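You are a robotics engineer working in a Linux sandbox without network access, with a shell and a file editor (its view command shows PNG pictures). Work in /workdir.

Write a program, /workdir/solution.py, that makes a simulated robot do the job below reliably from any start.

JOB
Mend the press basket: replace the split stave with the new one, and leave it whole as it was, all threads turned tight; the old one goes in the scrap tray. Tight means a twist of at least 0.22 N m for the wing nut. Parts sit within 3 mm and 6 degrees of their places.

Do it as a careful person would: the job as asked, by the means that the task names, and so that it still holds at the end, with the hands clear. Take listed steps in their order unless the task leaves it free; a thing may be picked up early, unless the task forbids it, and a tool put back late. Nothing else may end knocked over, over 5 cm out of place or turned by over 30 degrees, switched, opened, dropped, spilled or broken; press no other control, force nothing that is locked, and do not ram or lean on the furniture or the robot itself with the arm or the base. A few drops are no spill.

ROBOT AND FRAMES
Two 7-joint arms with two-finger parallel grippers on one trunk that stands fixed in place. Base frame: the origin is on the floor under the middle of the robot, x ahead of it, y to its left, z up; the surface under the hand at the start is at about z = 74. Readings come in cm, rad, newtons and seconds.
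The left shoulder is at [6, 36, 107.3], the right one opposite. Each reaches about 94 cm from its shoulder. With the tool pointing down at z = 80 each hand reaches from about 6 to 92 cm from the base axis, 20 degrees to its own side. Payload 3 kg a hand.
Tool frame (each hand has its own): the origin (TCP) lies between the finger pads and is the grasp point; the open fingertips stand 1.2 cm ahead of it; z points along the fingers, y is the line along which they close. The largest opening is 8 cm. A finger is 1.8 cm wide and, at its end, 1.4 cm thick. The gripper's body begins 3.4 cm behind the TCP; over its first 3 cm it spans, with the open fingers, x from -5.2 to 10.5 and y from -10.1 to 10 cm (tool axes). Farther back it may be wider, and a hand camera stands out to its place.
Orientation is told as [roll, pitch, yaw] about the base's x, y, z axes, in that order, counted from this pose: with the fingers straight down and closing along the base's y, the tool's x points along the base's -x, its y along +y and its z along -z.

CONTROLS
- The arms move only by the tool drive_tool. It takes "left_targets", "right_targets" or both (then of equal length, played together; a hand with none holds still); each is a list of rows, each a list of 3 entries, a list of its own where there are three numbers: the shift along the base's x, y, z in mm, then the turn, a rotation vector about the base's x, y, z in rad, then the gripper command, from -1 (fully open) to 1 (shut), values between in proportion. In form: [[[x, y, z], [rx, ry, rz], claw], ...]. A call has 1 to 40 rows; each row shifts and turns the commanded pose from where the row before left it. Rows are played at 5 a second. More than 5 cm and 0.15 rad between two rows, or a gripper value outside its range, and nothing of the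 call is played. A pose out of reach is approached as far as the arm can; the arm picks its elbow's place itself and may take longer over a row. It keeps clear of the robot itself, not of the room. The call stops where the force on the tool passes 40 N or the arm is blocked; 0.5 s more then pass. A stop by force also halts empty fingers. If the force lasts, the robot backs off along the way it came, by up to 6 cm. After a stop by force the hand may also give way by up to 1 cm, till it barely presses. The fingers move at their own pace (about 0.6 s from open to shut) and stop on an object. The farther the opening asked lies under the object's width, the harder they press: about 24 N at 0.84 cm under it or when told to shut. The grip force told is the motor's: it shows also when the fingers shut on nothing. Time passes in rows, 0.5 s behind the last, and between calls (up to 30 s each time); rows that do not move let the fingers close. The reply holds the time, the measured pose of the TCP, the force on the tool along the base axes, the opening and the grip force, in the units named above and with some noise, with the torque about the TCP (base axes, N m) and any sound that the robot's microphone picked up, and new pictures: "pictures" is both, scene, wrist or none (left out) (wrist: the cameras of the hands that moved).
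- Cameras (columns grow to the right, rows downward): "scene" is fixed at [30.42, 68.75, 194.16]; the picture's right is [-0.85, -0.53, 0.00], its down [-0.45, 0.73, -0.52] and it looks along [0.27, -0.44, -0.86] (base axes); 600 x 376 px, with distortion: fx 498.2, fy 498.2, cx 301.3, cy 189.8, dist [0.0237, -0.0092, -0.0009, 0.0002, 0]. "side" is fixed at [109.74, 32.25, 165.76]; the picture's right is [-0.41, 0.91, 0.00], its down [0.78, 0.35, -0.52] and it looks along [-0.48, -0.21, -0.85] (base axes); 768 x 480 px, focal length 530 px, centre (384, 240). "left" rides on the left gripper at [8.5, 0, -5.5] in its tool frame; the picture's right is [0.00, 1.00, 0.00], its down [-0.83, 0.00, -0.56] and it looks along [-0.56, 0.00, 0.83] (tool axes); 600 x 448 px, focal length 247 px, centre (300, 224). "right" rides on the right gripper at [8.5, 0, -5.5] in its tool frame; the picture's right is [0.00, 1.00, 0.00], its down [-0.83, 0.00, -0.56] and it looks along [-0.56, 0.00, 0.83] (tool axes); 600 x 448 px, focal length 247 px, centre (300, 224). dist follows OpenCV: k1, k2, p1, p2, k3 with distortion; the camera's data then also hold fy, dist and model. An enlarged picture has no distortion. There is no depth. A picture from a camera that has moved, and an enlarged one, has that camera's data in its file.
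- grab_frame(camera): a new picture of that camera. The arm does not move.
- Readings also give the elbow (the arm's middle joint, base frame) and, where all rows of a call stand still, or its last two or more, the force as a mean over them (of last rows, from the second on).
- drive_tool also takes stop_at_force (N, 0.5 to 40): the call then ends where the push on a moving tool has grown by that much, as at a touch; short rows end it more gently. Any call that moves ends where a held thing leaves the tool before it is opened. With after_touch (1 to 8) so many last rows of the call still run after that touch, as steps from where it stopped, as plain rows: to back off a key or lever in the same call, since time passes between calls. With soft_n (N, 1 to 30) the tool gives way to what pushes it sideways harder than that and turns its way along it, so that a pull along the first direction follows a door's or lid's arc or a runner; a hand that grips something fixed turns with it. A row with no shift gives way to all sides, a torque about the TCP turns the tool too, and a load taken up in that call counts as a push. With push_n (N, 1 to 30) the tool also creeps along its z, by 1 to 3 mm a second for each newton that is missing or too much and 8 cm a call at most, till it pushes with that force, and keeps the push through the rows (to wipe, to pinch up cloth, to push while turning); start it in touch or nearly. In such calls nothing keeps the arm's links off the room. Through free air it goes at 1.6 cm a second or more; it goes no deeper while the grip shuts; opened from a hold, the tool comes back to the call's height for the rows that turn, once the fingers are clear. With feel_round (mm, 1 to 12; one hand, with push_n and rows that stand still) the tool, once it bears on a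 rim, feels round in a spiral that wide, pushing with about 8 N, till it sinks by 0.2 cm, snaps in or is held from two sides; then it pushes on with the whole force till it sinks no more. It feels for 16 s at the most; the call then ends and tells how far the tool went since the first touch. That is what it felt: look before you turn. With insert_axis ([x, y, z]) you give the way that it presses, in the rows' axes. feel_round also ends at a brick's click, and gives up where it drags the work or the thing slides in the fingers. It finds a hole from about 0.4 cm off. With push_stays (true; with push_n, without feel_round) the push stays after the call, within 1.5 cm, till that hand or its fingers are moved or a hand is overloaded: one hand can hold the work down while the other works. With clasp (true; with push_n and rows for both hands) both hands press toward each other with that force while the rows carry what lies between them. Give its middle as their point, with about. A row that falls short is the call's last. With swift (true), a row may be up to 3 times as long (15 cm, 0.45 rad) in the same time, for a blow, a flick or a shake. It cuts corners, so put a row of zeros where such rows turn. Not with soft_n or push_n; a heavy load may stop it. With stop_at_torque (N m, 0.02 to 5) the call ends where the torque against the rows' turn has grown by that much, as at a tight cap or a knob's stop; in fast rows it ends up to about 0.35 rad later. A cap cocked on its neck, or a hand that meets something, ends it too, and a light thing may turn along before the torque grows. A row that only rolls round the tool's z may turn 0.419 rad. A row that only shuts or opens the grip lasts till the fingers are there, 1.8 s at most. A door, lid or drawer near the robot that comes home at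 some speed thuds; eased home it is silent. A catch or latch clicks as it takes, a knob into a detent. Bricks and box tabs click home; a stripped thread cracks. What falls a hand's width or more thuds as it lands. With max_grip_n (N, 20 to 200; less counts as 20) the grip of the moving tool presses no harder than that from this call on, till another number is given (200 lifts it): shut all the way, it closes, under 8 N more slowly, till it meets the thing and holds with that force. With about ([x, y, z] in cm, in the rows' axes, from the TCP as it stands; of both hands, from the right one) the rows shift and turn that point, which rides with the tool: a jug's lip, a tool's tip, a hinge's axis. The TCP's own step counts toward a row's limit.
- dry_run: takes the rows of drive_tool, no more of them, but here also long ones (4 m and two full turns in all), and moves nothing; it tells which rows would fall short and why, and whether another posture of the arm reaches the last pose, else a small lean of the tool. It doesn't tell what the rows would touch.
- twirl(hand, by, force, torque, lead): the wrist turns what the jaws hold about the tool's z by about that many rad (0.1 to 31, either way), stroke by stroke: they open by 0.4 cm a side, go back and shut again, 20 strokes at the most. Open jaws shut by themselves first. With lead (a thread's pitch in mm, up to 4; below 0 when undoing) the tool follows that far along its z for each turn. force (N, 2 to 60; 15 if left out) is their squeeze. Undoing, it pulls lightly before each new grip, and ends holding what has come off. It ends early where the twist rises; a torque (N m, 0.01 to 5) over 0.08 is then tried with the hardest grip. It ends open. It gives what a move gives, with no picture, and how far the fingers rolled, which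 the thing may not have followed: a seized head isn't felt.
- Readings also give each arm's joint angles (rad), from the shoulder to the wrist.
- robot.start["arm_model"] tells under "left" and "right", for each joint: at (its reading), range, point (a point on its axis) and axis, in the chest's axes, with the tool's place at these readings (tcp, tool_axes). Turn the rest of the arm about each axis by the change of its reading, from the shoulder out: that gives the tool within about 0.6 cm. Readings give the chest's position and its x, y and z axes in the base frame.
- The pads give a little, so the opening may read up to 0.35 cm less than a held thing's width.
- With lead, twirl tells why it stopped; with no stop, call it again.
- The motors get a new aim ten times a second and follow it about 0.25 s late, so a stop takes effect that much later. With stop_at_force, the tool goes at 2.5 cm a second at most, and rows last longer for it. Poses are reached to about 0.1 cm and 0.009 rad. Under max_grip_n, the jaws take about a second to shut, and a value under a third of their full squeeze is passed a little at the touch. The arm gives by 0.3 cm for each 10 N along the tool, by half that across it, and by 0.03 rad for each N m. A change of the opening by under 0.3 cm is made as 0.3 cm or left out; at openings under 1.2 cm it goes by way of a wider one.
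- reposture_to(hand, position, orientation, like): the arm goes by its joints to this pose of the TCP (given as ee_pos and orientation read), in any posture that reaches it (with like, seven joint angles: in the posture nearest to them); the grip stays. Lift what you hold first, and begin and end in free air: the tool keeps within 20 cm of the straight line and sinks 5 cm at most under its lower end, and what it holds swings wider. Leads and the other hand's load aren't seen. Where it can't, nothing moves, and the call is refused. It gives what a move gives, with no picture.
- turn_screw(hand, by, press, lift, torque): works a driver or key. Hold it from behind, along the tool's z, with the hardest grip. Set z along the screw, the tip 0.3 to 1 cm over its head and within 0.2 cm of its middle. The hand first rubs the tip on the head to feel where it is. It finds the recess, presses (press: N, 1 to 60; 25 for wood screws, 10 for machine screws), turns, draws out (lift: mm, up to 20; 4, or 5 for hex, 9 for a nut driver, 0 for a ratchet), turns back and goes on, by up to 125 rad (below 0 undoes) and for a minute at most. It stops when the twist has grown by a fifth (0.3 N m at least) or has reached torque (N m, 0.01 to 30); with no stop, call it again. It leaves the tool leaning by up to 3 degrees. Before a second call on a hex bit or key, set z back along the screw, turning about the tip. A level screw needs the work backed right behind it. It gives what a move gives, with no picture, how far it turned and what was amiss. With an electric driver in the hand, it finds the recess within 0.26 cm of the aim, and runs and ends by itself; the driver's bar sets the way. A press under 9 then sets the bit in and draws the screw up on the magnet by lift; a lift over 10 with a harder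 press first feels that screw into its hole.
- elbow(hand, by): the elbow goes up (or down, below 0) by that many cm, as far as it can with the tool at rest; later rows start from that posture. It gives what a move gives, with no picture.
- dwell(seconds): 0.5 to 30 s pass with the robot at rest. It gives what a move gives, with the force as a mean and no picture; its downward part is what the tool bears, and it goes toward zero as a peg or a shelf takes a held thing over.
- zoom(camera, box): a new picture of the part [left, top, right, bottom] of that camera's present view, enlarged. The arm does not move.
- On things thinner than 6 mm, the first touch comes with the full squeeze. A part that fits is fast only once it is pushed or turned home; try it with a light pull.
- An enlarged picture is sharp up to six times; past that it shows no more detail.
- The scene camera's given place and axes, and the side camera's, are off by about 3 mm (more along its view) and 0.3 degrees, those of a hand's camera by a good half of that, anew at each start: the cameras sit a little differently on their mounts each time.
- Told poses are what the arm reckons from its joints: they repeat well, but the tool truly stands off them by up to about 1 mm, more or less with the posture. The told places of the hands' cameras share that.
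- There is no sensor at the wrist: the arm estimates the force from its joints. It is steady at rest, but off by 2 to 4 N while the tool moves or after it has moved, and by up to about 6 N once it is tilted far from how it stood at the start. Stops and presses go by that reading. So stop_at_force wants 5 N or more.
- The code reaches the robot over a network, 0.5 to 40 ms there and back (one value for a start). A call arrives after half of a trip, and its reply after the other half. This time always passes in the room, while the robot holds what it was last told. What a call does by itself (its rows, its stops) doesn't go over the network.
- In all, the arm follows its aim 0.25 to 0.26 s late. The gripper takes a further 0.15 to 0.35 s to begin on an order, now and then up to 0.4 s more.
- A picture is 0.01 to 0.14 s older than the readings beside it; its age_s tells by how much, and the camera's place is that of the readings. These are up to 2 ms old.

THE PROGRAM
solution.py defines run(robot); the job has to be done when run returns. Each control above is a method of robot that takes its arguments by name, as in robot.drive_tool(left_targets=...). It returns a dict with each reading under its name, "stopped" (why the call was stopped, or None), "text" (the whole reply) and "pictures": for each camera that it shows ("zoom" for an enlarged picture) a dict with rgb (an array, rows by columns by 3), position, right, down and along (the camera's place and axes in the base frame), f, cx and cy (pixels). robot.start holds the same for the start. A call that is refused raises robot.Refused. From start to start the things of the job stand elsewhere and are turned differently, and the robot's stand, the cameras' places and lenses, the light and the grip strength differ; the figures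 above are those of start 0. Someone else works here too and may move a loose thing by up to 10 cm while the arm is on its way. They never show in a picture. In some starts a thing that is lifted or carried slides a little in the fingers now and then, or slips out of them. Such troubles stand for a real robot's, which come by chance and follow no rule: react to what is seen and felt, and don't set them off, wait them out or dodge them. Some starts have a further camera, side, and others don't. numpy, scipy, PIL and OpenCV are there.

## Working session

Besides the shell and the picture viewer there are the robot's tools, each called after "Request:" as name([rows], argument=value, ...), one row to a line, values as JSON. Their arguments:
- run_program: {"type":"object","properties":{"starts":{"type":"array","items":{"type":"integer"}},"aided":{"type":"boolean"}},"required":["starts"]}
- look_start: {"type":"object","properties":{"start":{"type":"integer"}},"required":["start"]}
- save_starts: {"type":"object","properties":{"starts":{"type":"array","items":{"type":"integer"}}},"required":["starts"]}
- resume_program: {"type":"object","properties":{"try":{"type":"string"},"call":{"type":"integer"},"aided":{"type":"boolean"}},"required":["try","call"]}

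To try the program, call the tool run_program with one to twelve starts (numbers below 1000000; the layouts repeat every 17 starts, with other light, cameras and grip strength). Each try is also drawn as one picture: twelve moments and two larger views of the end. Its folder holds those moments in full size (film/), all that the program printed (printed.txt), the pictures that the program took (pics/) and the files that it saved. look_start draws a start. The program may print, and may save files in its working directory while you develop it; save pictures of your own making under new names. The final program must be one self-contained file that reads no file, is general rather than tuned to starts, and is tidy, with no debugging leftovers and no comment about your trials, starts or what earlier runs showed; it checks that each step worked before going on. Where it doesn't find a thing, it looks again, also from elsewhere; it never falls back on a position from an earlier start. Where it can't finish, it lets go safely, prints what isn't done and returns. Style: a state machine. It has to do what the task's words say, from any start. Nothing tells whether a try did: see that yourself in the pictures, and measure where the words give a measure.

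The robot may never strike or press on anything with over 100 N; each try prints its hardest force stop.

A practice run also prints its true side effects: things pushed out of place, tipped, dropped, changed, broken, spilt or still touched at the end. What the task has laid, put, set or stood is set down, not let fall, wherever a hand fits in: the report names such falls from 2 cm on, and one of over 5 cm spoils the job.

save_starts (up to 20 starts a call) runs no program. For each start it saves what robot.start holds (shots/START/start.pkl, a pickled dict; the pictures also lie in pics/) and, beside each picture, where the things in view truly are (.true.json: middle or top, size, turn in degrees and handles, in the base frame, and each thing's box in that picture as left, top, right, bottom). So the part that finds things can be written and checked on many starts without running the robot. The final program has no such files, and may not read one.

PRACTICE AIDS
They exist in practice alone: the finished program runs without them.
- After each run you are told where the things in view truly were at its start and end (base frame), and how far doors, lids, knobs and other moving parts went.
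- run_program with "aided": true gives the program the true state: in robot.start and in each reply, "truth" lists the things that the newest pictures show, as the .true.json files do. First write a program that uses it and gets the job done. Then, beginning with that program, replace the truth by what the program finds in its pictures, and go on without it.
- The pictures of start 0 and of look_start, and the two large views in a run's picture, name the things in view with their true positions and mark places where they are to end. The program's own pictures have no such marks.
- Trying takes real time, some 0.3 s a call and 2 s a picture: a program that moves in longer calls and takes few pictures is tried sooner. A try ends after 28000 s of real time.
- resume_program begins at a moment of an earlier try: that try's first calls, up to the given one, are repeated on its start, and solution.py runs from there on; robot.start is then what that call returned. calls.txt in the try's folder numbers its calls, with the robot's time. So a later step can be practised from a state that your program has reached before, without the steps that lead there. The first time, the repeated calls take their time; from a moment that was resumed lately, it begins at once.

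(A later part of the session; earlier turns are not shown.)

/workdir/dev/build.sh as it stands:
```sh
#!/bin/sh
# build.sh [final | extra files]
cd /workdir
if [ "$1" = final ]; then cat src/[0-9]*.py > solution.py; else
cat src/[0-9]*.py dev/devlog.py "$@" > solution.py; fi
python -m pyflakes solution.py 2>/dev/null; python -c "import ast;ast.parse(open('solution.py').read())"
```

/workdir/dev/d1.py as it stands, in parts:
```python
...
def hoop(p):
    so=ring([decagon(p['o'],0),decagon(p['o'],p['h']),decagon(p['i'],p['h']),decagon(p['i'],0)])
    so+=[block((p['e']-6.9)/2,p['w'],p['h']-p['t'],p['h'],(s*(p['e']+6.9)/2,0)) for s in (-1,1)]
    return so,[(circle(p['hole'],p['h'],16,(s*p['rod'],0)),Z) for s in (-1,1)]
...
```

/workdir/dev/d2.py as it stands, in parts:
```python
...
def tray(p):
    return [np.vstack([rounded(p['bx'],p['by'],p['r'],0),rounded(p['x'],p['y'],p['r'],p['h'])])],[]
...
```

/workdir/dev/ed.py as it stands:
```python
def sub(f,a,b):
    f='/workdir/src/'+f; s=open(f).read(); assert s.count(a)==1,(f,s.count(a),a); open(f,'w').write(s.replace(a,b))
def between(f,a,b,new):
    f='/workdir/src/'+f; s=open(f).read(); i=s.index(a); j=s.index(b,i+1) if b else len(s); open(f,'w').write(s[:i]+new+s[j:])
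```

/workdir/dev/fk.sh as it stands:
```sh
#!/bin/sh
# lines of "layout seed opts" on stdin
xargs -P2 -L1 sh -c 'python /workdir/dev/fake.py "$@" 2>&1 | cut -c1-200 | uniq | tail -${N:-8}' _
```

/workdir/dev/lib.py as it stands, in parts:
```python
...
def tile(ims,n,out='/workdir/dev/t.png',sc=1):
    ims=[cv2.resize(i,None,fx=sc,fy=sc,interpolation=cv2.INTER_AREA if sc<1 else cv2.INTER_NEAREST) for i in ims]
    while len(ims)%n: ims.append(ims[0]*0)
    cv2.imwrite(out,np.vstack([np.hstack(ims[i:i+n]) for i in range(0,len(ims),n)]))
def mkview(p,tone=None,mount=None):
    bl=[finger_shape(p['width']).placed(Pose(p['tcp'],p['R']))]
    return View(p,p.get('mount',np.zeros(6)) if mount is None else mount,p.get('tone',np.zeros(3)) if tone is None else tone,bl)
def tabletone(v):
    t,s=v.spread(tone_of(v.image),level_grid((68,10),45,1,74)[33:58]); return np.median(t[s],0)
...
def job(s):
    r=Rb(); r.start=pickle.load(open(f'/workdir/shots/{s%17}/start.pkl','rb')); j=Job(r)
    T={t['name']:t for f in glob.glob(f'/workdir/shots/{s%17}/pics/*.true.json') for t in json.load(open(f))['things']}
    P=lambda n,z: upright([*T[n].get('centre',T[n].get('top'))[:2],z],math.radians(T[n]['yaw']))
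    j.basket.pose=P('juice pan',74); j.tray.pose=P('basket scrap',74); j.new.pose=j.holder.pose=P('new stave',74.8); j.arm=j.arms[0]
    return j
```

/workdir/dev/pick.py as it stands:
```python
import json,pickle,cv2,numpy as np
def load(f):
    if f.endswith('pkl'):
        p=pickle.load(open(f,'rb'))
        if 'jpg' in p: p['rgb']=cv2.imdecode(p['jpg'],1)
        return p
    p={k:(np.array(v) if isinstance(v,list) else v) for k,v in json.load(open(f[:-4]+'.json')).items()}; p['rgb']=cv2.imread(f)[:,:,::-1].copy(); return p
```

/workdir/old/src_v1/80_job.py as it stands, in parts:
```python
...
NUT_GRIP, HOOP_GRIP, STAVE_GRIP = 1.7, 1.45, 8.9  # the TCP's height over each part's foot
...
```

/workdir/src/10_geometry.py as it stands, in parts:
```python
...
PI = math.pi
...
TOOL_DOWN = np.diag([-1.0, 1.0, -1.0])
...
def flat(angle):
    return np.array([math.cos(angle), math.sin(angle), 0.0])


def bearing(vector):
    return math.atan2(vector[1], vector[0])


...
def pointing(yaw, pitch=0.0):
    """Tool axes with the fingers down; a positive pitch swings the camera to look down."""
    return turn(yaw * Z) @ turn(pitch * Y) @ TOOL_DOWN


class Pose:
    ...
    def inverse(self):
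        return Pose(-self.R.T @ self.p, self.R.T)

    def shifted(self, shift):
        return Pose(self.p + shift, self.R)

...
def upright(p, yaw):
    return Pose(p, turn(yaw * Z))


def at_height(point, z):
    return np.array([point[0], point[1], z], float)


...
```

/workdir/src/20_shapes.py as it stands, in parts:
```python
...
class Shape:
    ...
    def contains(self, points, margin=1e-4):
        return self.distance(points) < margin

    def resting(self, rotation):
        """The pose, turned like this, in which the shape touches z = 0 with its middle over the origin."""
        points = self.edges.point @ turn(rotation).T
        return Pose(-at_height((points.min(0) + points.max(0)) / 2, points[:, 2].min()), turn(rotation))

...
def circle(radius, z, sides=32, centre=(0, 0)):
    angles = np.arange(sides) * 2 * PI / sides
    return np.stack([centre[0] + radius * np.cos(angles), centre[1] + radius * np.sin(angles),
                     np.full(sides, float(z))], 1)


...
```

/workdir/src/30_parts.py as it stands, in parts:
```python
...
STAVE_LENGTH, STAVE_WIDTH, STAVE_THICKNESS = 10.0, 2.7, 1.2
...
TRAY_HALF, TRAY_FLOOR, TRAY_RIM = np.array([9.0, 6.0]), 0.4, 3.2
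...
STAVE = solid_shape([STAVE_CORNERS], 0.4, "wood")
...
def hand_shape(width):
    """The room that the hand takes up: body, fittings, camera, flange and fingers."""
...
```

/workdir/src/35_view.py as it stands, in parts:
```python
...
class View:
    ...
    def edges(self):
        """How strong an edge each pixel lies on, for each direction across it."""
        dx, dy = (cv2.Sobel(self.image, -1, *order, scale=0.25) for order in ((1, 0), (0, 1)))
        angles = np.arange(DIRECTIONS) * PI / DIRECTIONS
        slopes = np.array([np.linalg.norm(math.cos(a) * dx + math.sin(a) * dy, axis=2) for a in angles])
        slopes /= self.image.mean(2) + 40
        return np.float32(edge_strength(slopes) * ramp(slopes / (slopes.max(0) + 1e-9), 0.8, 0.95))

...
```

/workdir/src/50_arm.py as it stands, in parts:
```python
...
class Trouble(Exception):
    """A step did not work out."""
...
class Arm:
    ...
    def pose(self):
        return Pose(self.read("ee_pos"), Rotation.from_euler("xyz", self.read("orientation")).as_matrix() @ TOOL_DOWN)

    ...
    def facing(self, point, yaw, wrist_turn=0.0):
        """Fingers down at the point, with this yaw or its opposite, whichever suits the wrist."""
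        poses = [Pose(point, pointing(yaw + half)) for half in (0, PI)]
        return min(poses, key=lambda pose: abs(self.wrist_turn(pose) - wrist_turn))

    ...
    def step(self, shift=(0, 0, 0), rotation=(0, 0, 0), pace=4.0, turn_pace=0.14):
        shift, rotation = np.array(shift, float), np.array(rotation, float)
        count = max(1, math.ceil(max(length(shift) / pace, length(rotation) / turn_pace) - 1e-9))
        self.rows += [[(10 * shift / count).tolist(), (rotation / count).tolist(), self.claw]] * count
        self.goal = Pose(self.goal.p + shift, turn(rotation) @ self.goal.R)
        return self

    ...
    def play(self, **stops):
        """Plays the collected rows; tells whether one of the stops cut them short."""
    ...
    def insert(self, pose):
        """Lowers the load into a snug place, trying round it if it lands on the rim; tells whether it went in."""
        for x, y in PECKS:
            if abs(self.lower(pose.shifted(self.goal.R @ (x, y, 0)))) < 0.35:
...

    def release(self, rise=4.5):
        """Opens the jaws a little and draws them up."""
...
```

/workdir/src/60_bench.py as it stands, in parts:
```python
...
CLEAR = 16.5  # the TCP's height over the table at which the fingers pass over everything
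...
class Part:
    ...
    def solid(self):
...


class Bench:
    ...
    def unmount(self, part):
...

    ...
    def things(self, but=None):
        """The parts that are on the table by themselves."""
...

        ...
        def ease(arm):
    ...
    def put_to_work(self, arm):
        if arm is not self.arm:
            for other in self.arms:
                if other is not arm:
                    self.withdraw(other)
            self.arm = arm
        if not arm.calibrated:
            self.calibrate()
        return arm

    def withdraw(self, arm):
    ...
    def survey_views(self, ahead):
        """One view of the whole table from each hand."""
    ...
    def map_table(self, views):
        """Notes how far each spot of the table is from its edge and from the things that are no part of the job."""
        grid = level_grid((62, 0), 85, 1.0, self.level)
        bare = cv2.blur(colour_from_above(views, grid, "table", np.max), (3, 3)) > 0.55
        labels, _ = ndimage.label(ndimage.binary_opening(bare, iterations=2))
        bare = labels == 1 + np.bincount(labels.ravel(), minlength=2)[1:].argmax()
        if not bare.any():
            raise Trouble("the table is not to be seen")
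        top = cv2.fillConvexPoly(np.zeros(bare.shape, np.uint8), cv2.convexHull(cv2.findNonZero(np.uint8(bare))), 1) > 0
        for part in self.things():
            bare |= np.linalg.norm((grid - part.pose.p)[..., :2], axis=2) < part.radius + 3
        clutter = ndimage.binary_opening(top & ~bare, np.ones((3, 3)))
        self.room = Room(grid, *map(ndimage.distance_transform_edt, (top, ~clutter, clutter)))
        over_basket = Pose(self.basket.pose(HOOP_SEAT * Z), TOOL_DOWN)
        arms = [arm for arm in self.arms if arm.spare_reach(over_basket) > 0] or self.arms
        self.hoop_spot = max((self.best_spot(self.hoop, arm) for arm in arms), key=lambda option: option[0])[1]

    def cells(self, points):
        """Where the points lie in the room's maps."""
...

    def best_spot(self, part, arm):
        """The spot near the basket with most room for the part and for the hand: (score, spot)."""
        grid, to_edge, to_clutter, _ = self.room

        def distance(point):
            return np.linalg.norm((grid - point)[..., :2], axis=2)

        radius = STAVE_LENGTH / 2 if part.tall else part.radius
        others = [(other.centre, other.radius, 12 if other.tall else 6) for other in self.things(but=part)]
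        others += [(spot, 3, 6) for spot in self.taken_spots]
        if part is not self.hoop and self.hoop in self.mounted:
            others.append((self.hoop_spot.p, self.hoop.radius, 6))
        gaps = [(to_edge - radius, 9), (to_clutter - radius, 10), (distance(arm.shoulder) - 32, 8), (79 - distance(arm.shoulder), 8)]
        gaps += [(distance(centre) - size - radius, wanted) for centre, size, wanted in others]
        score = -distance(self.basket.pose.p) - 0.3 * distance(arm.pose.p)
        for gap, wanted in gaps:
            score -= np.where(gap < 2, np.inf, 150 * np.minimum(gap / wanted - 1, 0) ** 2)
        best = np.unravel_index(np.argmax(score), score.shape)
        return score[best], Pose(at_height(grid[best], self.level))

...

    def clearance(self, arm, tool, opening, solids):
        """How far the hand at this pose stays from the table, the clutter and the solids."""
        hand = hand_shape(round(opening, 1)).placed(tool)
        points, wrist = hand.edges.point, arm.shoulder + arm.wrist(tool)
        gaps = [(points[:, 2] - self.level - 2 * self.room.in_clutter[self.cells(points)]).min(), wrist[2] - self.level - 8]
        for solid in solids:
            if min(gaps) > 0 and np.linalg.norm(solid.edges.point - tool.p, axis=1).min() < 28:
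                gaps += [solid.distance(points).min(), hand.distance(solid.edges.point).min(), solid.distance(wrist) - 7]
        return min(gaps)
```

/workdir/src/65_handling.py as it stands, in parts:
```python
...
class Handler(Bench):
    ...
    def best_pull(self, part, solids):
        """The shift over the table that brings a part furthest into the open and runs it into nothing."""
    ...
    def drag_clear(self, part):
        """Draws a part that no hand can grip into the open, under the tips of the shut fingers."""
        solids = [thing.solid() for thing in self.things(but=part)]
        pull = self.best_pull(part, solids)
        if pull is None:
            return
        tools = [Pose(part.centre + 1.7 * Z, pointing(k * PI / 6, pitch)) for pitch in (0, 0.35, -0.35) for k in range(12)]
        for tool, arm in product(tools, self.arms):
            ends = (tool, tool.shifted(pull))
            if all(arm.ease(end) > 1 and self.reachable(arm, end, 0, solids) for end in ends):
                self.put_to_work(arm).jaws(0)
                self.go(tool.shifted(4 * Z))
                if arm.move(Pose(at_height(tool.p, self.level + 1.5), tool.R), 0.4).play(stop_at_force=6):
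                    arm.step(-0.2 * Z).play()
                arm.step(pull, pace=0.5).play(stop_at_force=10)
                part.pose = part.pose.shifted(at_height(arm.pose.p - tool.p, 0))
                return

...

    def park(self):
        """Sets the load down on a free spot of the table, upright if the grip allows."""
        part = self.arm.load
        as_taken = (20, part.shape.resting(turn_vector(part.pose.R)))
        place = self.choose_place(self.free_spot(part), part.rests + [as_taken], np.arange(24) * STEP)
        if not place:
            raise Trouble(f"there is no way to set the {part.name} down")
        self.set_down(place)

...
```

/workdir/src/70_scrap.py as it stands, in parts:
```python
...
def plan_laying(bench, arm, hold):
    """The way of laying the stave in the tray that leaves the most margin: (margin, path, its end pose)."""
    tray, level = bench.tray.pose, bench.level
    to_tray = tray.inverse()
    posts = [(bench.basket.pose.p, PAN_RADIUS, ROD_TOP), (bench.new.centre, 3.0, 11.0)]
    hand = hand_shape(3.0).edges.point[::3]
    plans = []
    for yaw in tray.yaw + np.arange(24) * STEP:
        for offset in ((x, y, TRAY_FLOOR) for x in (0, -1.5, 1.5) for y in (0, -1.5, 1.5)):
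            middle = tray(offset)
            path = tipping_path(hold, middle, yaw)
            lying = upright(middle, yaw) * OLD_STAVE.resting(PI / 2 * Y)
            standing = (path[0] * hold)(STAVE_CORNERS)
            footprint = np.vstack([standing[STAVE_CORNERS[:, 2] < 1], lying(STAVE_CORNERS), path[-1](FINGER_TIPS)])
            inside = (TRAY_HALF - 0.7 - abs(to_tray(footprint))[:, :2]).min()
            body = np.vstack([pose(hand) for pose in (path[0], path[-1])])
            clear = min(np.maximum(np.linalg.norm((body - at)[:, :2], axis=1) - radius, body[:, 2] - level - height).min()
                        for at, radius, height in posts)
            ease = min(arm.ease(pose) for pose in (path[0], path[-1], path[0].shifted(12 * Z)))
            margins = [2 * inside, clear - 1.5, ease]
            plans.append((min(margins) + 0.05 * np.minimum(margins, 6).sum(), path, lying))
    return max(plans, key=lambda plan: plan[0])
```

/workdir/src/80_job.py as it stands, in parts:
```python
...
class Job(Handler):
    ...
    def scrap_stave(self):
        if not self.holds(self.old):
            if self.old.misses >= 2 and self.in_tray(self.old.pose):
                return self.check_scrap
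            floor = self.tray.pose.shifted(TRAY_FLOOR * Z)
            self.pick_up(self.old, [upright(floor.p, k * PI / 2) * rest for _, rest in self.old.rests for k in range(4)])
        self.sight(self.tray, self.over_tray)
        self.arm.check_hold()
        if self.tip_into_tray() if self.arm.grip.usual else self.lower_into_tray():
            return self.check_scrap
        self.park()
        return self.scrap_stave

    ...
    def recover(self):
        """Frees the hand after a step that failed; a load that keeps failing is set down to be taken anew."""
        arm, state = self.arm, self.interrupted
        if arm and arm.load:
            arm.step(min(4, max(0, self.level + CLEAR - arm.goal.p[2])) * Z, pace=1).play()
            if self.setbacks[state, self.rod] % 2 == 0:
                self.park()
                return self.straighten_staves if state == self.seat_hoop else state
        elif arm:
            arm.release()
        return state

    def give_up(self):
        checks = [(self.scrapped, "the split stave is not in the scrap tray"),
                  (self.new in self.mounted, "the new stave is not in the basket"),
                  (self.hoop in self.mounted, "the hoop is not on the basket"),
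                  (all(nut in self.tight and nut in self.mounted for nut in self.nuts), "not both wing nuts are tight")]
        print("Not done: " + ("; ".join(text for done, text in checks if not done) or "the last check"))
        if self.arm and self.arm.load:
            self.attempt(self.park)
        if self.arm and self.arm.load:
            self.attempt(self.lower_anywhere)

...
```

View /workdir/dev/t.png

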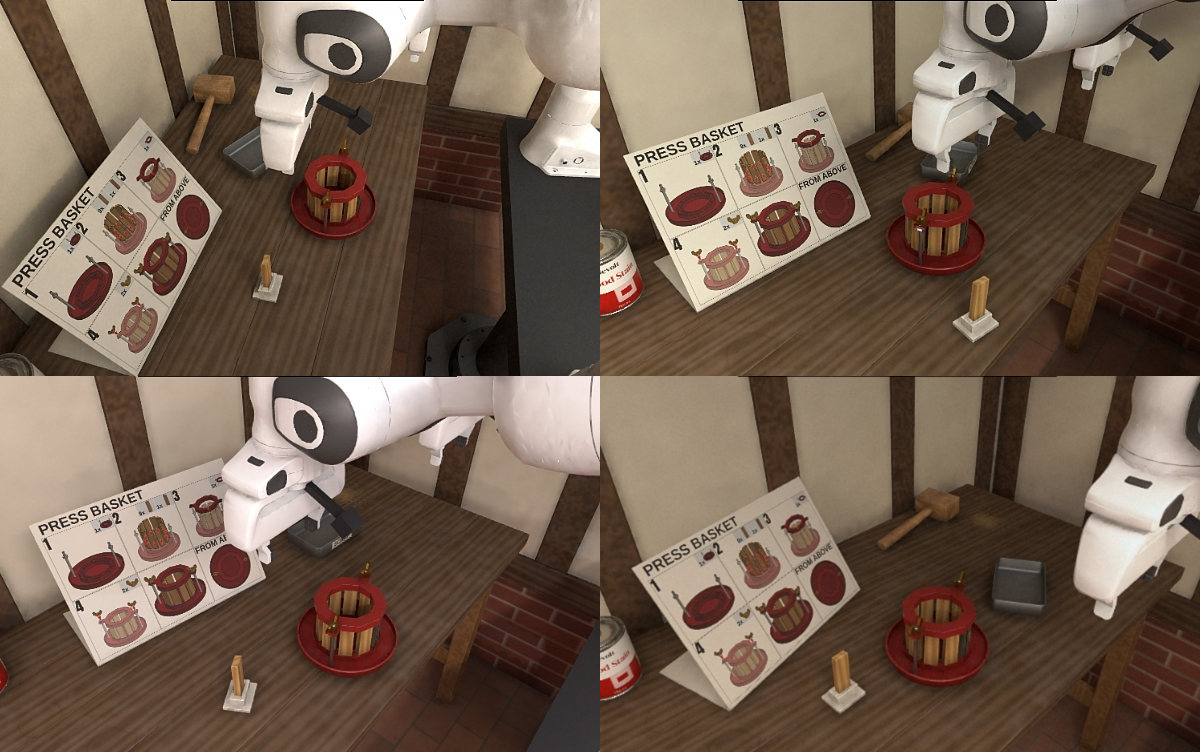

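```bash
cd /workdir && cat > /tmp/e4.py <<'EOF'
import sys; sys.path.insert(0,'/workdir/dev')
from ed import *
f='60_bench.py'
sub(f,"bare |= np.linalg.norm((grid - part.pose.p)[..., :2], axis=2) < part.radius + 3","bare |= part.shape.distance(part.pose.inverse()(grid + 0.5 * Z)) < 3")
sub(f,"max((self.best_spot(self.hoop, arm) for arm in arms)","max((self.best_spot(self.hoop, [arm]) for arm in arms)")
between(f,"    def best_spot(","    def clearance(",'''    def best_spot(self, part, arms):
        """The spot near the basket, in reach of these arms, with most room for the part and the hand: (score, spot)."""
        grid, to_edge, to_clutter, _ = self.room

        def distance(point):
            return np.linalg.norm((grid - point)[..., :2], axis=2)

        radius = STAVE_LENGTH / 2 if part.tall else part.radius
        others = [(other.centre, other.radius, 12 if other.tall else 6) for other in self.things(but=part)]
        others += [(spot, 3, 6) for spot in self.taken_spots]
        if part is not self.hoop and self.hoop in self.mounted:
            others.append((self.hoop_spot.p, self.hoop.radius, 6))
        gaps = [(to_edge - radius, 9), (to_clutter - radius, 10)]
        gaps += [(distance(centre) - size - radius, wanted) for centre, size, wanted in others]
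        for arm in arms:
            gaps += [(distance(arm.shoulder) - 32, 8), (79 - distance(arm.shoulder), 8)]
        score = -distance(self.basket.pose.p) - 0.3 * distance(arms[0].pose.p)
        for gap, wanted in gaps:
            score -= np.where(gap < 2, np.inf, 150 * np.minimum(gap / wanted - 1, 0) ** 2)
        best = np.unravel_index(np.argmax(score), score.shape)
        return score[best], Pose(at_height(grid[best], self.level))

    def free_spot(self, part, for_both):
        for arms in [self.arms] * for_both + [[self.arm]]:
            score, spot = self.best_spot(part, arms)
            if np.isfinite(score):
                return spot
        raise Trouble(f"there is no room on the table for the {part.name}")

    def headroom(self, points):
        """How far the points are over the table and the clutter, which is taken to rise steeply from its outline."""
        return points[:, 2] - self.level - 2 * self.room.in_clutter[self.cells(points)]

''')
sub(f,"gaps = [(points[:, 2] - self.level - 2 * self.room.in_clutter[self.cells(points)]).min(), wrist","gaps = [self.headroom(points).min(), wrist")
f='65_handling.py'
sub(f,'''    def park(self):
        """Sets the load down on a free spot of the table, upright if the grip allows."""''','''    def park(self, for_both=False):
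        """Sets the load down, upright if the grip allows, on a free spot in reach of this arm or of both."""''')
sub(f,"self.free_spot(part), part.rests","self.free_spot(part, for_both), part.rests")
sub(f,"                return arm\n            self.park()","                return arm\n            self.park(for_both=arm.ease(Pose(place.p, arm.facing(place.p, 0).R)) < 1)")
f='70_scrap.py'
sub(f,"""            margins = [2 * inside, clear - 1.5, ease]""","""            clutter = np.maximum(bench.room.to_clutter[bench.cells(body)], bench.headroom(body) / 2 - 2).min()
            margins = [2 * inside, clear - 1.5, clutter, ease]""")
f='80_job.py'
sub(f,"        self.park()\n        return self.scrap_stave","        self.park(for_both=True)\n        return self.scrap_stave")
between(f,"        if arm and arm.load:\n            arm.step(min(4","    def give_up(",'''        if not arm:
            return state
        rise = float(np.clip(self.level + CLEAR + 1 - arm.goal.p[2], 0, 4.5))
        if not arm.load:
            arm.release(rise)
            return state
        arm.step(rise * Z, pace=1).play()
        if self.setbacks[state, self.rod] % 2:
            return state
        self.park()
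        return self.straighten_staves if state == self.seat_hoop else state

''')
EOF
python /tmp/e4.py; cat > /tmp/m.py <<'EOF'
import sys; sys.path.insert(0,'/workdir/dev')
from lib import *
ims=[]
for s in (13,14,15,4,6,12):
    j=job(s); vs=[]
    for f in sorted(glob.glob(f'/workdir/runs/012_start{s}/pic_*survey_views.pkl'))[:2]:
        p=load(f); v=mkview(p); v.table_tone=tabletone(v); vs.append(v)
    j.map_table(vs); R=j.room
    im=np.zeros(R.to_edge.shape+(3,),'u1'); im[R.to_edge>0]=(70,90,110); im[R.in_clutter>0]=(200,200,200)
    im=cv2.resize(im,None,fx=5,fy=5,interpolation=cv2.INTER_NEAREST)
    def dot(pts,c):
        for q in (pts-R.grid[0,0])[:,:2]*5+2: cv2.circle(im,(int(q[1]),int(q[0])),1,c,-1)
    for t in j.things(): dot(t.pose(t.shape.edges.point),(0,0,255))
    for a in j.arms:
        m,path,ly=plan_laying(j,a,Pose(STAVE_GRIP*Z,TOOL_DOWN)); print(s,a.side,round(m,1),end='; ')
        if m>0: dot(path[0](hand_shape(3.0).edges.point),(0,255,0) if a.side=='right' else (255,255,0))
    ims.append(im[::-1,::-1][100:650,130:730].copy())
tile(ims,3,sc=.8)
EOF
python /tmp/m.py
```

```text
13 left -2.3; 13 right 1.3; 14 left -9.9; 14 right 1.0; 15 left -2.9; 15 right 3.6; 4 left 0.9; 4 right 4.0; 6 left -11.6; 6 right 3.7; 12 left 1.1; 12 right 4.7; 
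```

View /workdir/dev/t.png

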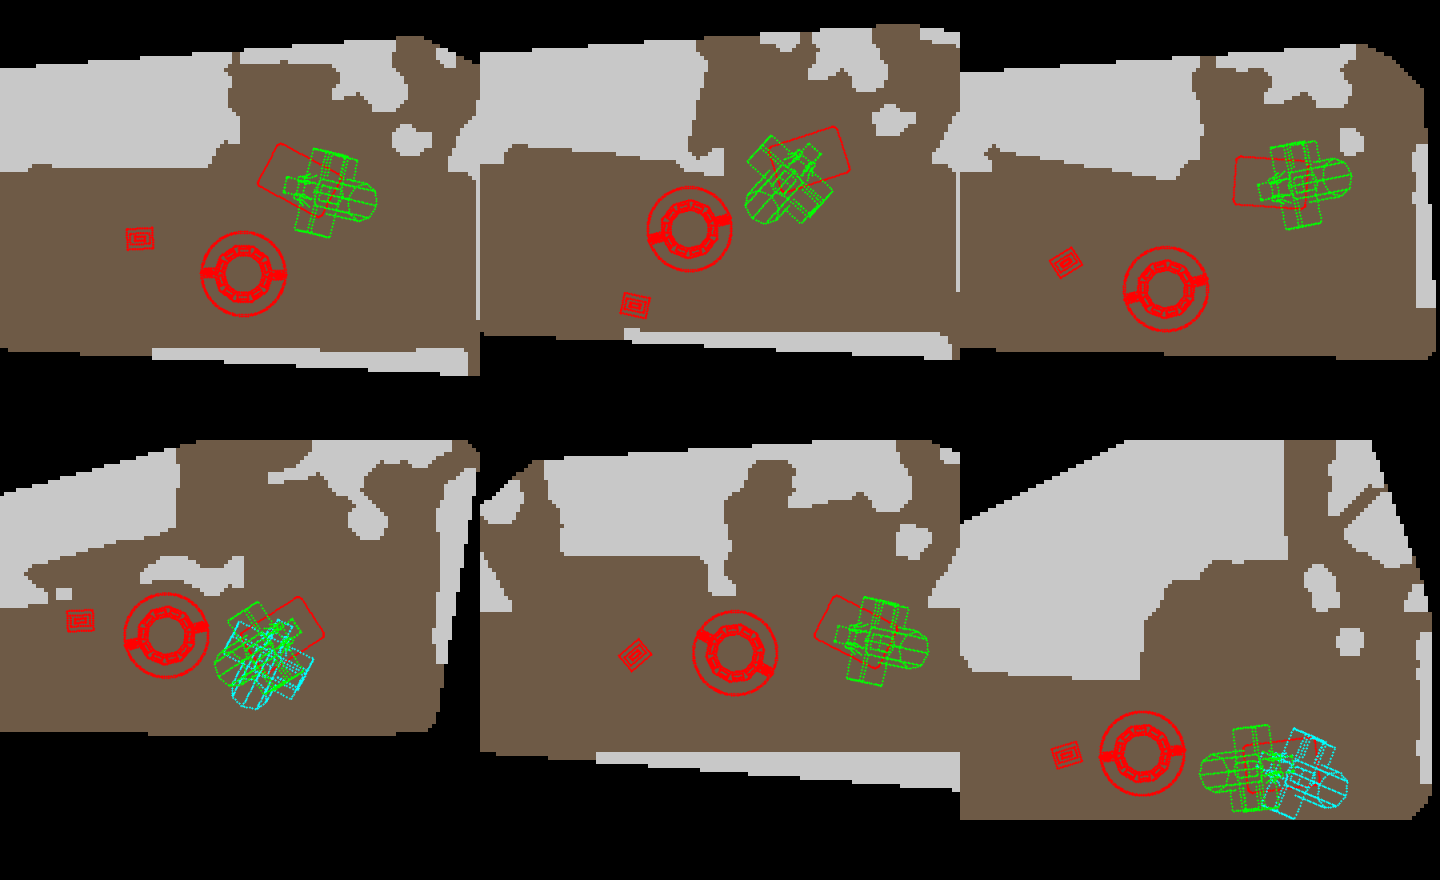

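```bash
cd /workdir && cat > /tmp/e5.py <<'EOF'
import sys; sys.path.insert(0,'/workdir/dev')
from ed import *
f='70_scrap.py'
sub(f,"clear - 1.5, clutter, ease]","clear - 1.5, max(clutter, 0.1), ease]")
sub(f,"        for offset in ((x, y, TRAY_FLOOR) for x in (0, -1.5, 1.5) for y in (0, -1.5, 1.5)):\n            middle = tray(offset)","        for x, y in product((0, -1.5, 1.5, -3, 3), repeat=2):\n            middle = tray((x, y, TRAY_FLOOR))")
sub(f,"            body = np.vstack","            if inside < 0:\n                continue\n            body = np.vstack")
sub(f,"    return max(plans, key=lambda plan: plan[0])","    return max(plans, key=lambda plan: plan[0], default=(-1, None, None))")
EOF
python /tmp/e5.py; dev/build.sh; N=7 dev/fk.sh <<'EOF'
8 28 jitter=1
13 2 slip=old:1:y
14 2 slip=old:1:hug
15 2 slip=new:1:hug
4 2 slip=nut0:1:hug
12 2 slip=old:1:tray
7 2 move=holder
3 2 move=hoop,nut1,tray
5 2 slip=new:1:x,hoop:2:up
6 2 slip=nut1:1:x,nut0:2:z
9 2 slip=old:1:x,new:1:y
1 2 slip=old:1:hug,nut1:2:hug
EOF
```

```text
RESULT 8 28 {'jitter': '1'} OK sim 568 real 24
scrap_stave: the split stave slipped out of the fingers
RESULT 13 2 {'slip': 'old:1:y'} OK sim 577 real 32
scrap_stave: the split stave slipped out of the fingers
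scrap_stave: no hand could get at the split stave
Not done: the split stave is not in the scrap tray; the new stave is not in the basket; the hoop is not on the basket; not both wing nuts are tight
RESULT 14 2 {'slip': 'old:1:hug'} FAIL [False, False, False, False, np.False_] sim 352 real 131
set_new_stave: the new stave slipped out of the fingers
set_new_stave: no hand could get at the new stave
Not done: the new stave is not in the basket; the hoop is not on the basket; not both wing nuts are tight
RESULT 15 2 {'slip': 'new:1:hug'} FAIL [False, False, False, False, np.True_] sim 391 real 142
park_nut: the wing nut slipped out of the fingers
park_nut: no hand could get at the wing nut
Not done: the split stave is not in the scrap tray; the new stave is not in the basket; not both wing nuts are tight
RESULT 4 2 {'slip': 'nut0:1:hug'} FAIL [False, False, True, False, np.False_] sim 299 real 54
scrap_stave: the split stave slipped out of the fingers
RESULT 12 2 {'slip': 'old:1:tray'} OK sim 558 real 38
RESULT 7 2 {'move': 'holder'} OK sim 543 real 33
RESULT 3 2 {'move': 'hoop,nut1,tray'} OK sim 598 real 36
  File "/workdir/dev/devlog.py", line 58, in g
    try: r=f(self,*a,**k)
           ~^^^^^^^^^^^^^
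  File "/workdir/src/60_bench.py", line 301, in free_spot
    for arms in [self.arms] * for_both + [[self.arm]]:
                ~~~~~~~~~~~~^~~~~~~~~~
TypeError: can't multiply sequence by non-int of type 'numpy.bool'
  File "/workdir/dev/devlog.py", line 58, in g
    try: r=f(self,*a,**k)
           ~^^^^^^^^^^^^^
  File "/workdir/src/60_bench.py", line 301, in free_spot
    for arms in [self.arms] * for_both + [[self.arm]]:
                ~~~~~~~~~~~~^~~~~~~~~~
TypeError: can't multiply sequence by non-int of type 'numpy.bool'
park_nut: the wing nut slipped out of the fingers
perch_nut: the wing nut slipped out of the fingers
perch_nut: no hand could get at the wing nut
Not done: not both wing nuts are tight
RESULT 6 2 {'slip': 'nut1:1:x,nut0:2:z'} FAIL [False, False, True, True, np.True_] sim 476 real 68
scrap_stave: the split stave slipped out of the fingers
scrap_stave: no hand could get at the split stave
Not done: the split stave is not in the scrap tray; the new stave is not in the basket; the hoop is not on the basket; not both wing nuts are tight
RESULT 1 2 {'slip': 'old:1:hug,nut1:2:hug'} FAIL [False, False, False, False, np.False_] sim 377 real 140
```

```bash
cd /workdir && sed -i 's/for arms in \[self.arms\] \* for_both + \[\[self.arm\]\]:/for arms in (self.arms if for_both else [self.arm], [self.arm]):/' src/60_bench.py; for l in 14_2 6_2; do grep -A60 "FAKE slip" /tmp/fake_$l.log | tail -n +1 | grep -v "look\|^      fit_about\|likely" | cut -c1-150 | tail -n 34 | head -24; echo; done; grep FAKE /tmp/fake_6_2.log; grep -m3 fit_standing /tmp/fake_6_2.log
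```

```text
FAKE slip old [58.04, 5.68, 75.35] yaw -59.1 tilt 90.0
#129 r t 245.9 [58.76, 0.26, 90.52] [0.0, 0.0, 0.16] F [0, 0, 0] T 0.0 w 0 q7 0  stopped: the held thing left the tool 
!! scrap_stave the split stave slipped out of the fingers
== recover
#130 r t 247.0 [58.76, 0.26, 91.52] [0.0, 0.0, 0.16] F [0, 0, 0] T 0.0 w 1.6 q7 0   
== scrap_stave
== pick_up split stave
== search_loose split stave
#131 r t 249.9 [52.0, -24.0, 116.0] [0.0, 0.1, 0.0] F [0, 0, 0] T 0.0 w 8.0 q7 0   
#133 l t 252.2 [52.0, 24.0, 116.0] [0.0, 0.1, 0.0] F [0, 0, 0] T 0 w 8.0 q7 0   
== inspect split stave
#135 r t 254.3 [36.0, -45.0, 112.02] [0.0, 0.0, 0.0] F [0, 0, 0] T 0.0 w 8.0 q7 0   
#136 l t 256.6 [60.68, 1.46, 95.02] [0.0, -0.0, -0.563] F [0, 0, 0] T 0 w 8.0 q7 0   
#138 l t 258.3 [60.68, 1.46, 95.02] [0.0, -0.0, -1.863] F [0, 0, 0] T 0 w 8.0 q7 0   
#140 l t 260.4 [60.68, 1.46, 95.02] [0.0, -0.0, 0.437] F [0, 0, 0] T 0 w 8.0 q7 0   
      fit_any_way inspect [58.04, 5.67, 75.37] yaw 124.1 tilt 90.2 sup 0.90 n 290  0.6s
!! choose_grip no hand could get at the split stave
!! pick_up no hand could get at the split stave
!! scrap_stave no hand could get at the split stave
== recover
#142 l t 261.5 [60.68, 1.46, 95.02] [0.0, -0.0, 0.437] F [0, 0, 0] T 0 w 8.0 q7 0   
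== scrap_stave
== pick_up split stave
== search_loose split stave

#114 l t 216.5 [74.38, 13.09, 95.0] [0.0, 0.0, 0.677] F [0, 0, 0] T 0 w 8.0 q7 0   
      fit_any_way inspect [73.51, 13.92, 74.92] yaw -134.6 tilt 89.9 sup 0.92 n 508  0.9s
      -> choose_grip [left; grip([0.0, -0.7, 1.7] yaw 20.7 tilt 90.0 w4.2 usual False)]  0.1s
#116 l t 219.4 [74.72, 12.74, 80.14] [-0.002, -0.002, -0.779] F [0, 0, 0] T 0 w 8.0 q7 0   
#117 l t 220.3 [74.72, 12.73, 80.14] [-0.001, -0.003, -0.779] F [0, 0, 0] T 0 w 5.7 q7 0   
#118 l t 222.8 [74.71, 12.73, 75.6] [-0.001, -0.003, -0.779] F [0, 0, 0] T 0 w 5.7 q7 0 {'stop_at_force': 9}  
#119 l t 224.3 [74.71, 12.73, 75.6] [-0.001, -0.003, -0.779] F [0, 0, 0] T 0 w 4.15 q7 0   
#120 l t 226.2 [74.72, 12.73, 78.2] [-0.001, -0.003, -0.779] F [0, 0, 0] T 0 w 4.15 q7 0 {'stop_at_force': 12}  
#121 l t 227.1 [74.72, 12.73, 80.2] [-0.001, -0.003, -0.779] F [0, 0, 0] T 0 w 4.15 q7 0   
--
FAKE slip nut0 [71.27, -15.77, 75.39] yaw -64.5 tilt 120.0
#205 r t 372.3 [68.6, -15.03, 90.61] [-0.0, 0.001, -0.576] F [0, 0, 0] T 0 w 0 q7 0  stopped: the held thing left the tool 
!! perch_nut the wing nut slipped out of the fingers
== recover
#206 r t 373.4 [68.6, -15.03, 91.5] [-0.0, 0.001, -0.576] F [0, 0, 0] T 0 w 1.6 q7 0   
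== perch_nut
== pick_up wing nut
== search_loose wing nut
#207 r t 376.1 [52.0, -24.0, 116.0] [0.0, 0.1, 0.0] F [0, 0, 0] T 0 w 8.0 q7 0   
#209 l t 378.4 [52.0, 24.0, 116.0] [-0.0, 0.1, 0.0] F [0, 0, 0] T 0 w 8.0 q7 0   
== inspect wing nut
#211 l t 380.5 [36.0, 45.0, 112.0] [-0.0, -0.0, 0.0] F [0, 0, 0] T 0 w 8.0 q7 0   
#212 r t 382.8 [70.37, -16.18, 95.0] [-0.0, -0.0, 0.299] F [0, 0, 0] T 0 w 8.0 q7 0   
#214 r t 384.5 [70.37, -16.18, 95.0] [-0.0, -0.0, 1.599] F [0, 0, 0] T 0 w 8.0 q7 0   

FAKE slip nut1 [73.51, 13.92, 74.9] yaw 45.5 tilt 90.0
FAKE slip nut0 [71.27, -15.77, 75.39] yaw -64.5 tilt 120.0
      fit_standing pick_out [74.28, -4.19, 74.03] yaw -118.7 tilt 0.0 sup 0.77 n 2736  2.4s
      fit_standing pick_out [79.55, -34.32, 74.07] yaw 63.1 tilt 0.0 sup 0.94 n 404  0.3s
      fit_standing pick_out [73.75, 20.83, 74.77] yaw 131.3 tilt 0.0 sup 0.86 n 521  0.5s
```

```bash
cd /workdir && cat >> dev/lib.py <<'EOF'
def roomjob(s,run='012'):
    j=job(s); vs=[]
    for f in sorted(glob.glob(f'/workdir/runs/{run}_start{s}/pic_*survey_views.pkl'))[:2]:
        p=load(f); v=mkview(p); v.table_tone=tabletone(v); vs.append(v)
    j.map_table(vs); return j
EOF
cat > /tmp/m.py <<'EOF'
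import sys; sys.path.insert(0,'/workdir/dev')
from lib import *
j=roomjob(14)
for n in j.nuts+[j.hoop]: j.unmount(n)
a=bearing(np.array([60.6,1.4,0])-j.basket.pose.p)
part=j.old; part.pose=upright(j.basket.pose.p+11.3*flat(a),a+PI/2)*STAVE.resting(PI/2*Y)
solids=[t.solid() for t in j.things(but=part)]
pull=j.best_pull(part,solids); print(pull,a)
for pitch in (0,.35,-.35):
  for k in range(12):
    tool=Pose(part.centre+1.7*Z,pointing(k*PI/6,pitch))
    print(pitch,k,[round(arm.ease(tool),1) for arm in j.arms],[round(j.clearance(j.arms[0],e.shifted(u*Z),0,solids),1) for e in (tool,tool.shifted(pull)) for u in (0,2.5,5,9)])
EOF
python /tmp/m.py | sed 's/np.float64//g' | head -40
```

```text
[-6.92820323 -4.          0.        ] -2.6026906028373404
0 0 [(10.0), (9.7)] [(-0.5), (-0.5), (0.9), (2.7), (1.8), (4.3), (5.3), (5.5)]
0 1 [(5.8), 13.2] [(-0.6), (-0.6), (1.2), (3.2), (1.8), (4.3), (6.0), (7.4)]
0 2 [(1.6), 13.2] [(-0.5), (-0.5), (0.9), (2.5), (1.8), (4.3), (5.3), (5.4)]
0 3 [(-2.6), 13.2] [(-2.7), (-2.2), (0.3), (2.4), (1.8), (2.4), (2.5), (4.3)]
0 4 [(-1.9), 13.2] [(-2.5), (-2.1), (0.3), (2.7), (1.8), (2.0), (2.0), (4.3)]
0 5 [(2.3), (10.9)] [(-2.7), (-2.2), (0.3), (2.4), (1.8), (2.2), (2.4), (4.3)]
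0 6 [(6.5), (6.8)] [(-1.9), (-0.9), (0.9), (2.7), (1.8), (2.5), (3.3), (4.8)]
0 7 [(10.7), (2.6)] [(-1.7), (0.2), (1.9), (3.2), (1.2), (2.0), (3.0), (5.9)]
0 8 [14.7, (-1.6)] [(-1.8), (-0.9), (0.9), (2.5), (1.8), (2.4), (3.2), (5.1)]
0 9 [14.7, (-2.9)] [(-2.7), (-2.2), (0.3), (2.4), (1.8), (2.4), (2.5), (4.3)]
0 10 [14.7, (1.3)] [(-2.5), (-2.1), (0.3), (2.7), (1.8), (2.0), (2.0), (4.3)]
0 11 [(14.2), (5.5)] [(-2.7), (-2.2), (0.3), (2.4), (1.8), (2.2), (2.4), (4.3)]
0.35 0 [8.5, 7.1] [(-2.5), (-1.3), (-0.6), (2.6), (1.6), (3.8), (4.6), (5.1)]
0.35 1 [(8.0), 5.9] [(-1.4), (-1.4), (-0.6), (2.5), (1.6), (3.9), (4.6), (5.9)]
0.35 2 [(5.0), 6.6] [(-2.3), (-1.4), (-0.6), (1.3), (1.6), (3.8), (4.4), (5.3)]
0.35 3 [(1.7), 8.9] [(-2.7), (-2.5), (-0.4), (2.4), (0.7), (1.1), (1.7), (2.8)]
0.35 4 [(-2.9), 12.2] [(-2.7), (-2.5), (-0.4), (2.7), (1.4), (1.9), (1.9), (3.3)]
0.35 5 [(2.8), (14.8)] [(-1.3), (-1.4), (0.3), (2.3), (1.6), (2.8), (2.8), (5.5)]
0.35 6 [(10.6), (10.6)] [(-0.8), (1.5), (2.0), (2.1), (1.6), (4.1), (4.9), (7.4)]
0.35 7 [(14.8), (3.3)] [(-0.7), (1.7), (2.8), (2.8), (1.6), (4.1), (6.0), (8.0)]
0.35 8 [13.9, (-3.6)] [(-0.7), (1.5), (1.8), (2.0), (1.4), (3.9), (5.2), (7.4)]
0.35 9 [10.6, (1.2)] [(-1.2), (-1.2), (0.4), (1.6), (1.5), (3.2), (3.1), (5.5)]
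0.35 10 [8.2, (4.6)] [(-2.8), (-2.5), (-0.5), (2.7), (1.6), (1.9), (1.9), (3.4)]
0.35 11 [7.4, (7.6)] [(-2.8), (-2.4), (-0.3), (2.5), (0.7), (1.1), (1.6), (2.8)]
-0.35 0 [(5.9), (5.8)] [(-0.3), (0.9), (2.0), (2.1), (0.1), (2.6), (5.1), (7.5)]
-0.35 1 [(1.7), (13.1)] [(-0.1), (0.9), (2.8), (2.8), (0.5), (3.0), (5.5), (8.4)]
-0.35 2 [(-1.5), 16.0] [(-0.3), (0.7), (1.8), (2.0), (1.4), (3.9), (5.5), (7.4)]
-0.35 3 [(-4.1), (15.3)] [(-1.2), (-1.2), (0.4), (1.6), (1.5), (3.2), (3.1), (5.5)]
-0.35 4 [(-1.0), (11.9)] [(-2.8), (-2.5), (-0.5), (2.7), (1.6), (1.9), (1.9), (3.4)]
-0.35 5 [(2.2), (8.8)] [(-2.8), (-2.4), (-0.3), (1.4), (0.7), (1.1), (1.6), (2.8)]
-0.35 6 [(5.4), (5.7)] [(-2.5), (-1.8), (-1.6), (0.8), (1.3), (1.6), (1.6), (3.0)]
-0.35 7 [(8.5), (2.4)] [(-1.1), (-0.3), (1.1), (2.4), (-0.1), (-0.1), (-0.1), (3.0)]
-0.35 8 [(11.5), (-0.9)] [(-2.3), (-1.8), (-1.5), (1.3), (1.3), (1.4), (1.4), (3.0)]
-0.35 9 [(14.8), (-4.0)] [(-2.7), (-2.5), (-0.4), (2.1), (0.7), (1.1), (1.7), (2.8)]
-0.35 10 [16.0, (-1.6)] [(-2.7), (-2.5), (-0.4), (2.7), (1.4), (1.9), (1.9), (3.3)]
-0.35 11 [(13.7), (1.7)] [(-1.3), (-1.4), (0.3), (2.3), (0.5), (2.8), (2.8), (5.5)]
```

```bash
cd /workdir && cat > /tmp/e6.py <<'EOF'
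import sys; sys.path.insert(0,'/workdir/dev')
from ed import *
f='65_handling.py'
sub(f,"        tools = [Pose(part.centre + 1.7 * Z, pointing(k * PI / 6, pitch)) for pitch in (0, 0.35, -0.35) for k in range(12)]\n",
"""        top = max((point for point in part.centre + np.arange(0, 5, 0.1)[:, None] * Z if part.solid().contains(point)),
                  key=lambda point: point[2], default=part.centre)
        turns = [pointing(k * PI / 6, pitch) for pitch in (0, 0.3, -0.3, 0.55, -0.55) for k in range(12)]
        tools = [Pose(top + 0.4 * Z - 1.2 * R[:, 2], R) for R in turns]
""")
EOF
python /tmp/e6.py; dev/build.sh; N=7 dev/fk.sh <<'EOF'
14 2 slip=old:1:hug
15 2 slip=new:1:hug
4 2 slip=nut0:1:hug
5 2 slip=new:1:x,hoop:2:up
6 2 slip=nut1:1:x,nut0:2:z
9 2 slip=old:1:x,new:1:y
1 2 slip=old:1:hug,nut1:2:hug
EOF
```

```text
scrap_stave: the split stave slipped out of the fingers
CONTACT fingers on old 271
scrap_stave: no hand could get at the split stave
RESULT 14 2 {'slip': 'old:1:hug'} OK sim 590 real 56
set_new_stave: the new stave slipped out of the fingers
CONTACT fingers on new 314
set_new_stave: no hand could get at the new stave
RESULT 15 2 {'slip': 'new:1:hug'} OK sim 639 real 58
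park_nut: the wing nut slipped out of the fingers
CONTACT fingers on nut0 210
park_nut: no hand could get at the wing nut
RESULT 4 2 {'slip': 'nut0:1:hug'} OK sim 603 real 36
set_new_stave: the new stave slipped out of the fingers
seat_hoop: the hoop slipped out of the fingers
RESULT 5 2 {'slip': 'new:1:x,hoop:2:up'} OK sim 639 real 47
scrap_stave: the split stave slipped out of the fingers
set_new_stave: the new stave slipped out of the fingers
RESULT 9 2 {'slip': 'old:1:x,new:1:y'} OK sim 608 real 51
perch_nut: the right arm fell short of its pose
REACH right 522 [69.79, -16.52, 93.64] [23.3, 2.99]
perch_nut: the right arm fell short of its pose
REACH right 547 [69.79, -16.52, 93.63] [23.29, 2.99]
perch_nut: the right arm fell short of its pose
Not done: not both wing nuts are tight
RESULT 6 2 {'slip': 'nut1:1:x,nut0:2:z'} FAIL [False, False, True, True, np.True_] sim 556 real 74
CONTACT fingers on old 291
BUMP hand on stave 293 [36.14, -6.16, 77.83] 0.3
scrap_stave: no hand could get at the split stave
perch_nut: the wing nut slipped out of the fingers
CONTACT fingers on nut1 439
perch_nut: no hand could get at the wing nut
RESULT 1 2 {'slip': 'old:1:hug,nut1:2:hug'} OK sim 712 real 82
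```

```bash
cd /workdir && grep -A70 "FAKE slip nut0" /tmp/fake_6_2.log | grep -v "look\|^      fit_about\|likely" | cut -c1-170 | sed -n 14,48p
```

```text
#214 r t 384.5 [70.37, -16.18, 95.0] [-0.0, -0.0, 1.599] F [0, 0, 0] T 0 w 8.0 q7 0   
#216 r t 386.6 [70.37, -16.18, 95.0] [-0.0, -0.0, -0.701] F [0, 0, 0] T 0 w 8.0 q7 0   
      fit_any_way inspect [71.27, -15.76, 75.41] yaw 115.5 tilt 119.8 sup 0.92 n 525  1.0s
#218 r t 393.9 [69.81, -16.51, 93.68] [-0.0, 0.533, -2.751] F [0, 0, 0] T 0 w 0.0 q7 0   ['out of reach']
!! choose_grip the right arm fell short of its pose
!! pick_up the right arm fell short of its pose
!! perch_nut the right arm fell short of its pose
== recover
#219 r t 395.0 [69.81, -16.51, 93.68] [-0.0, 0.533, -2.751] F [0, 0, 0] T 0 w 1.6 q7 0   
== perch_nut
== pick_up wing nut
== search_loose wing nut
#220 r t 401.7 [52.0, -24.0, 116.0] [-0.0, 0.1, 0.0] F [0, 0, 0] T 0 w 8.0 q7 0   
#222 l t 404.0 [52.0, 24.0, 116.0] [-0.0, 0.1, 0.0] F [0, 0, 0] T 0 w 8.0 q7 0   
```

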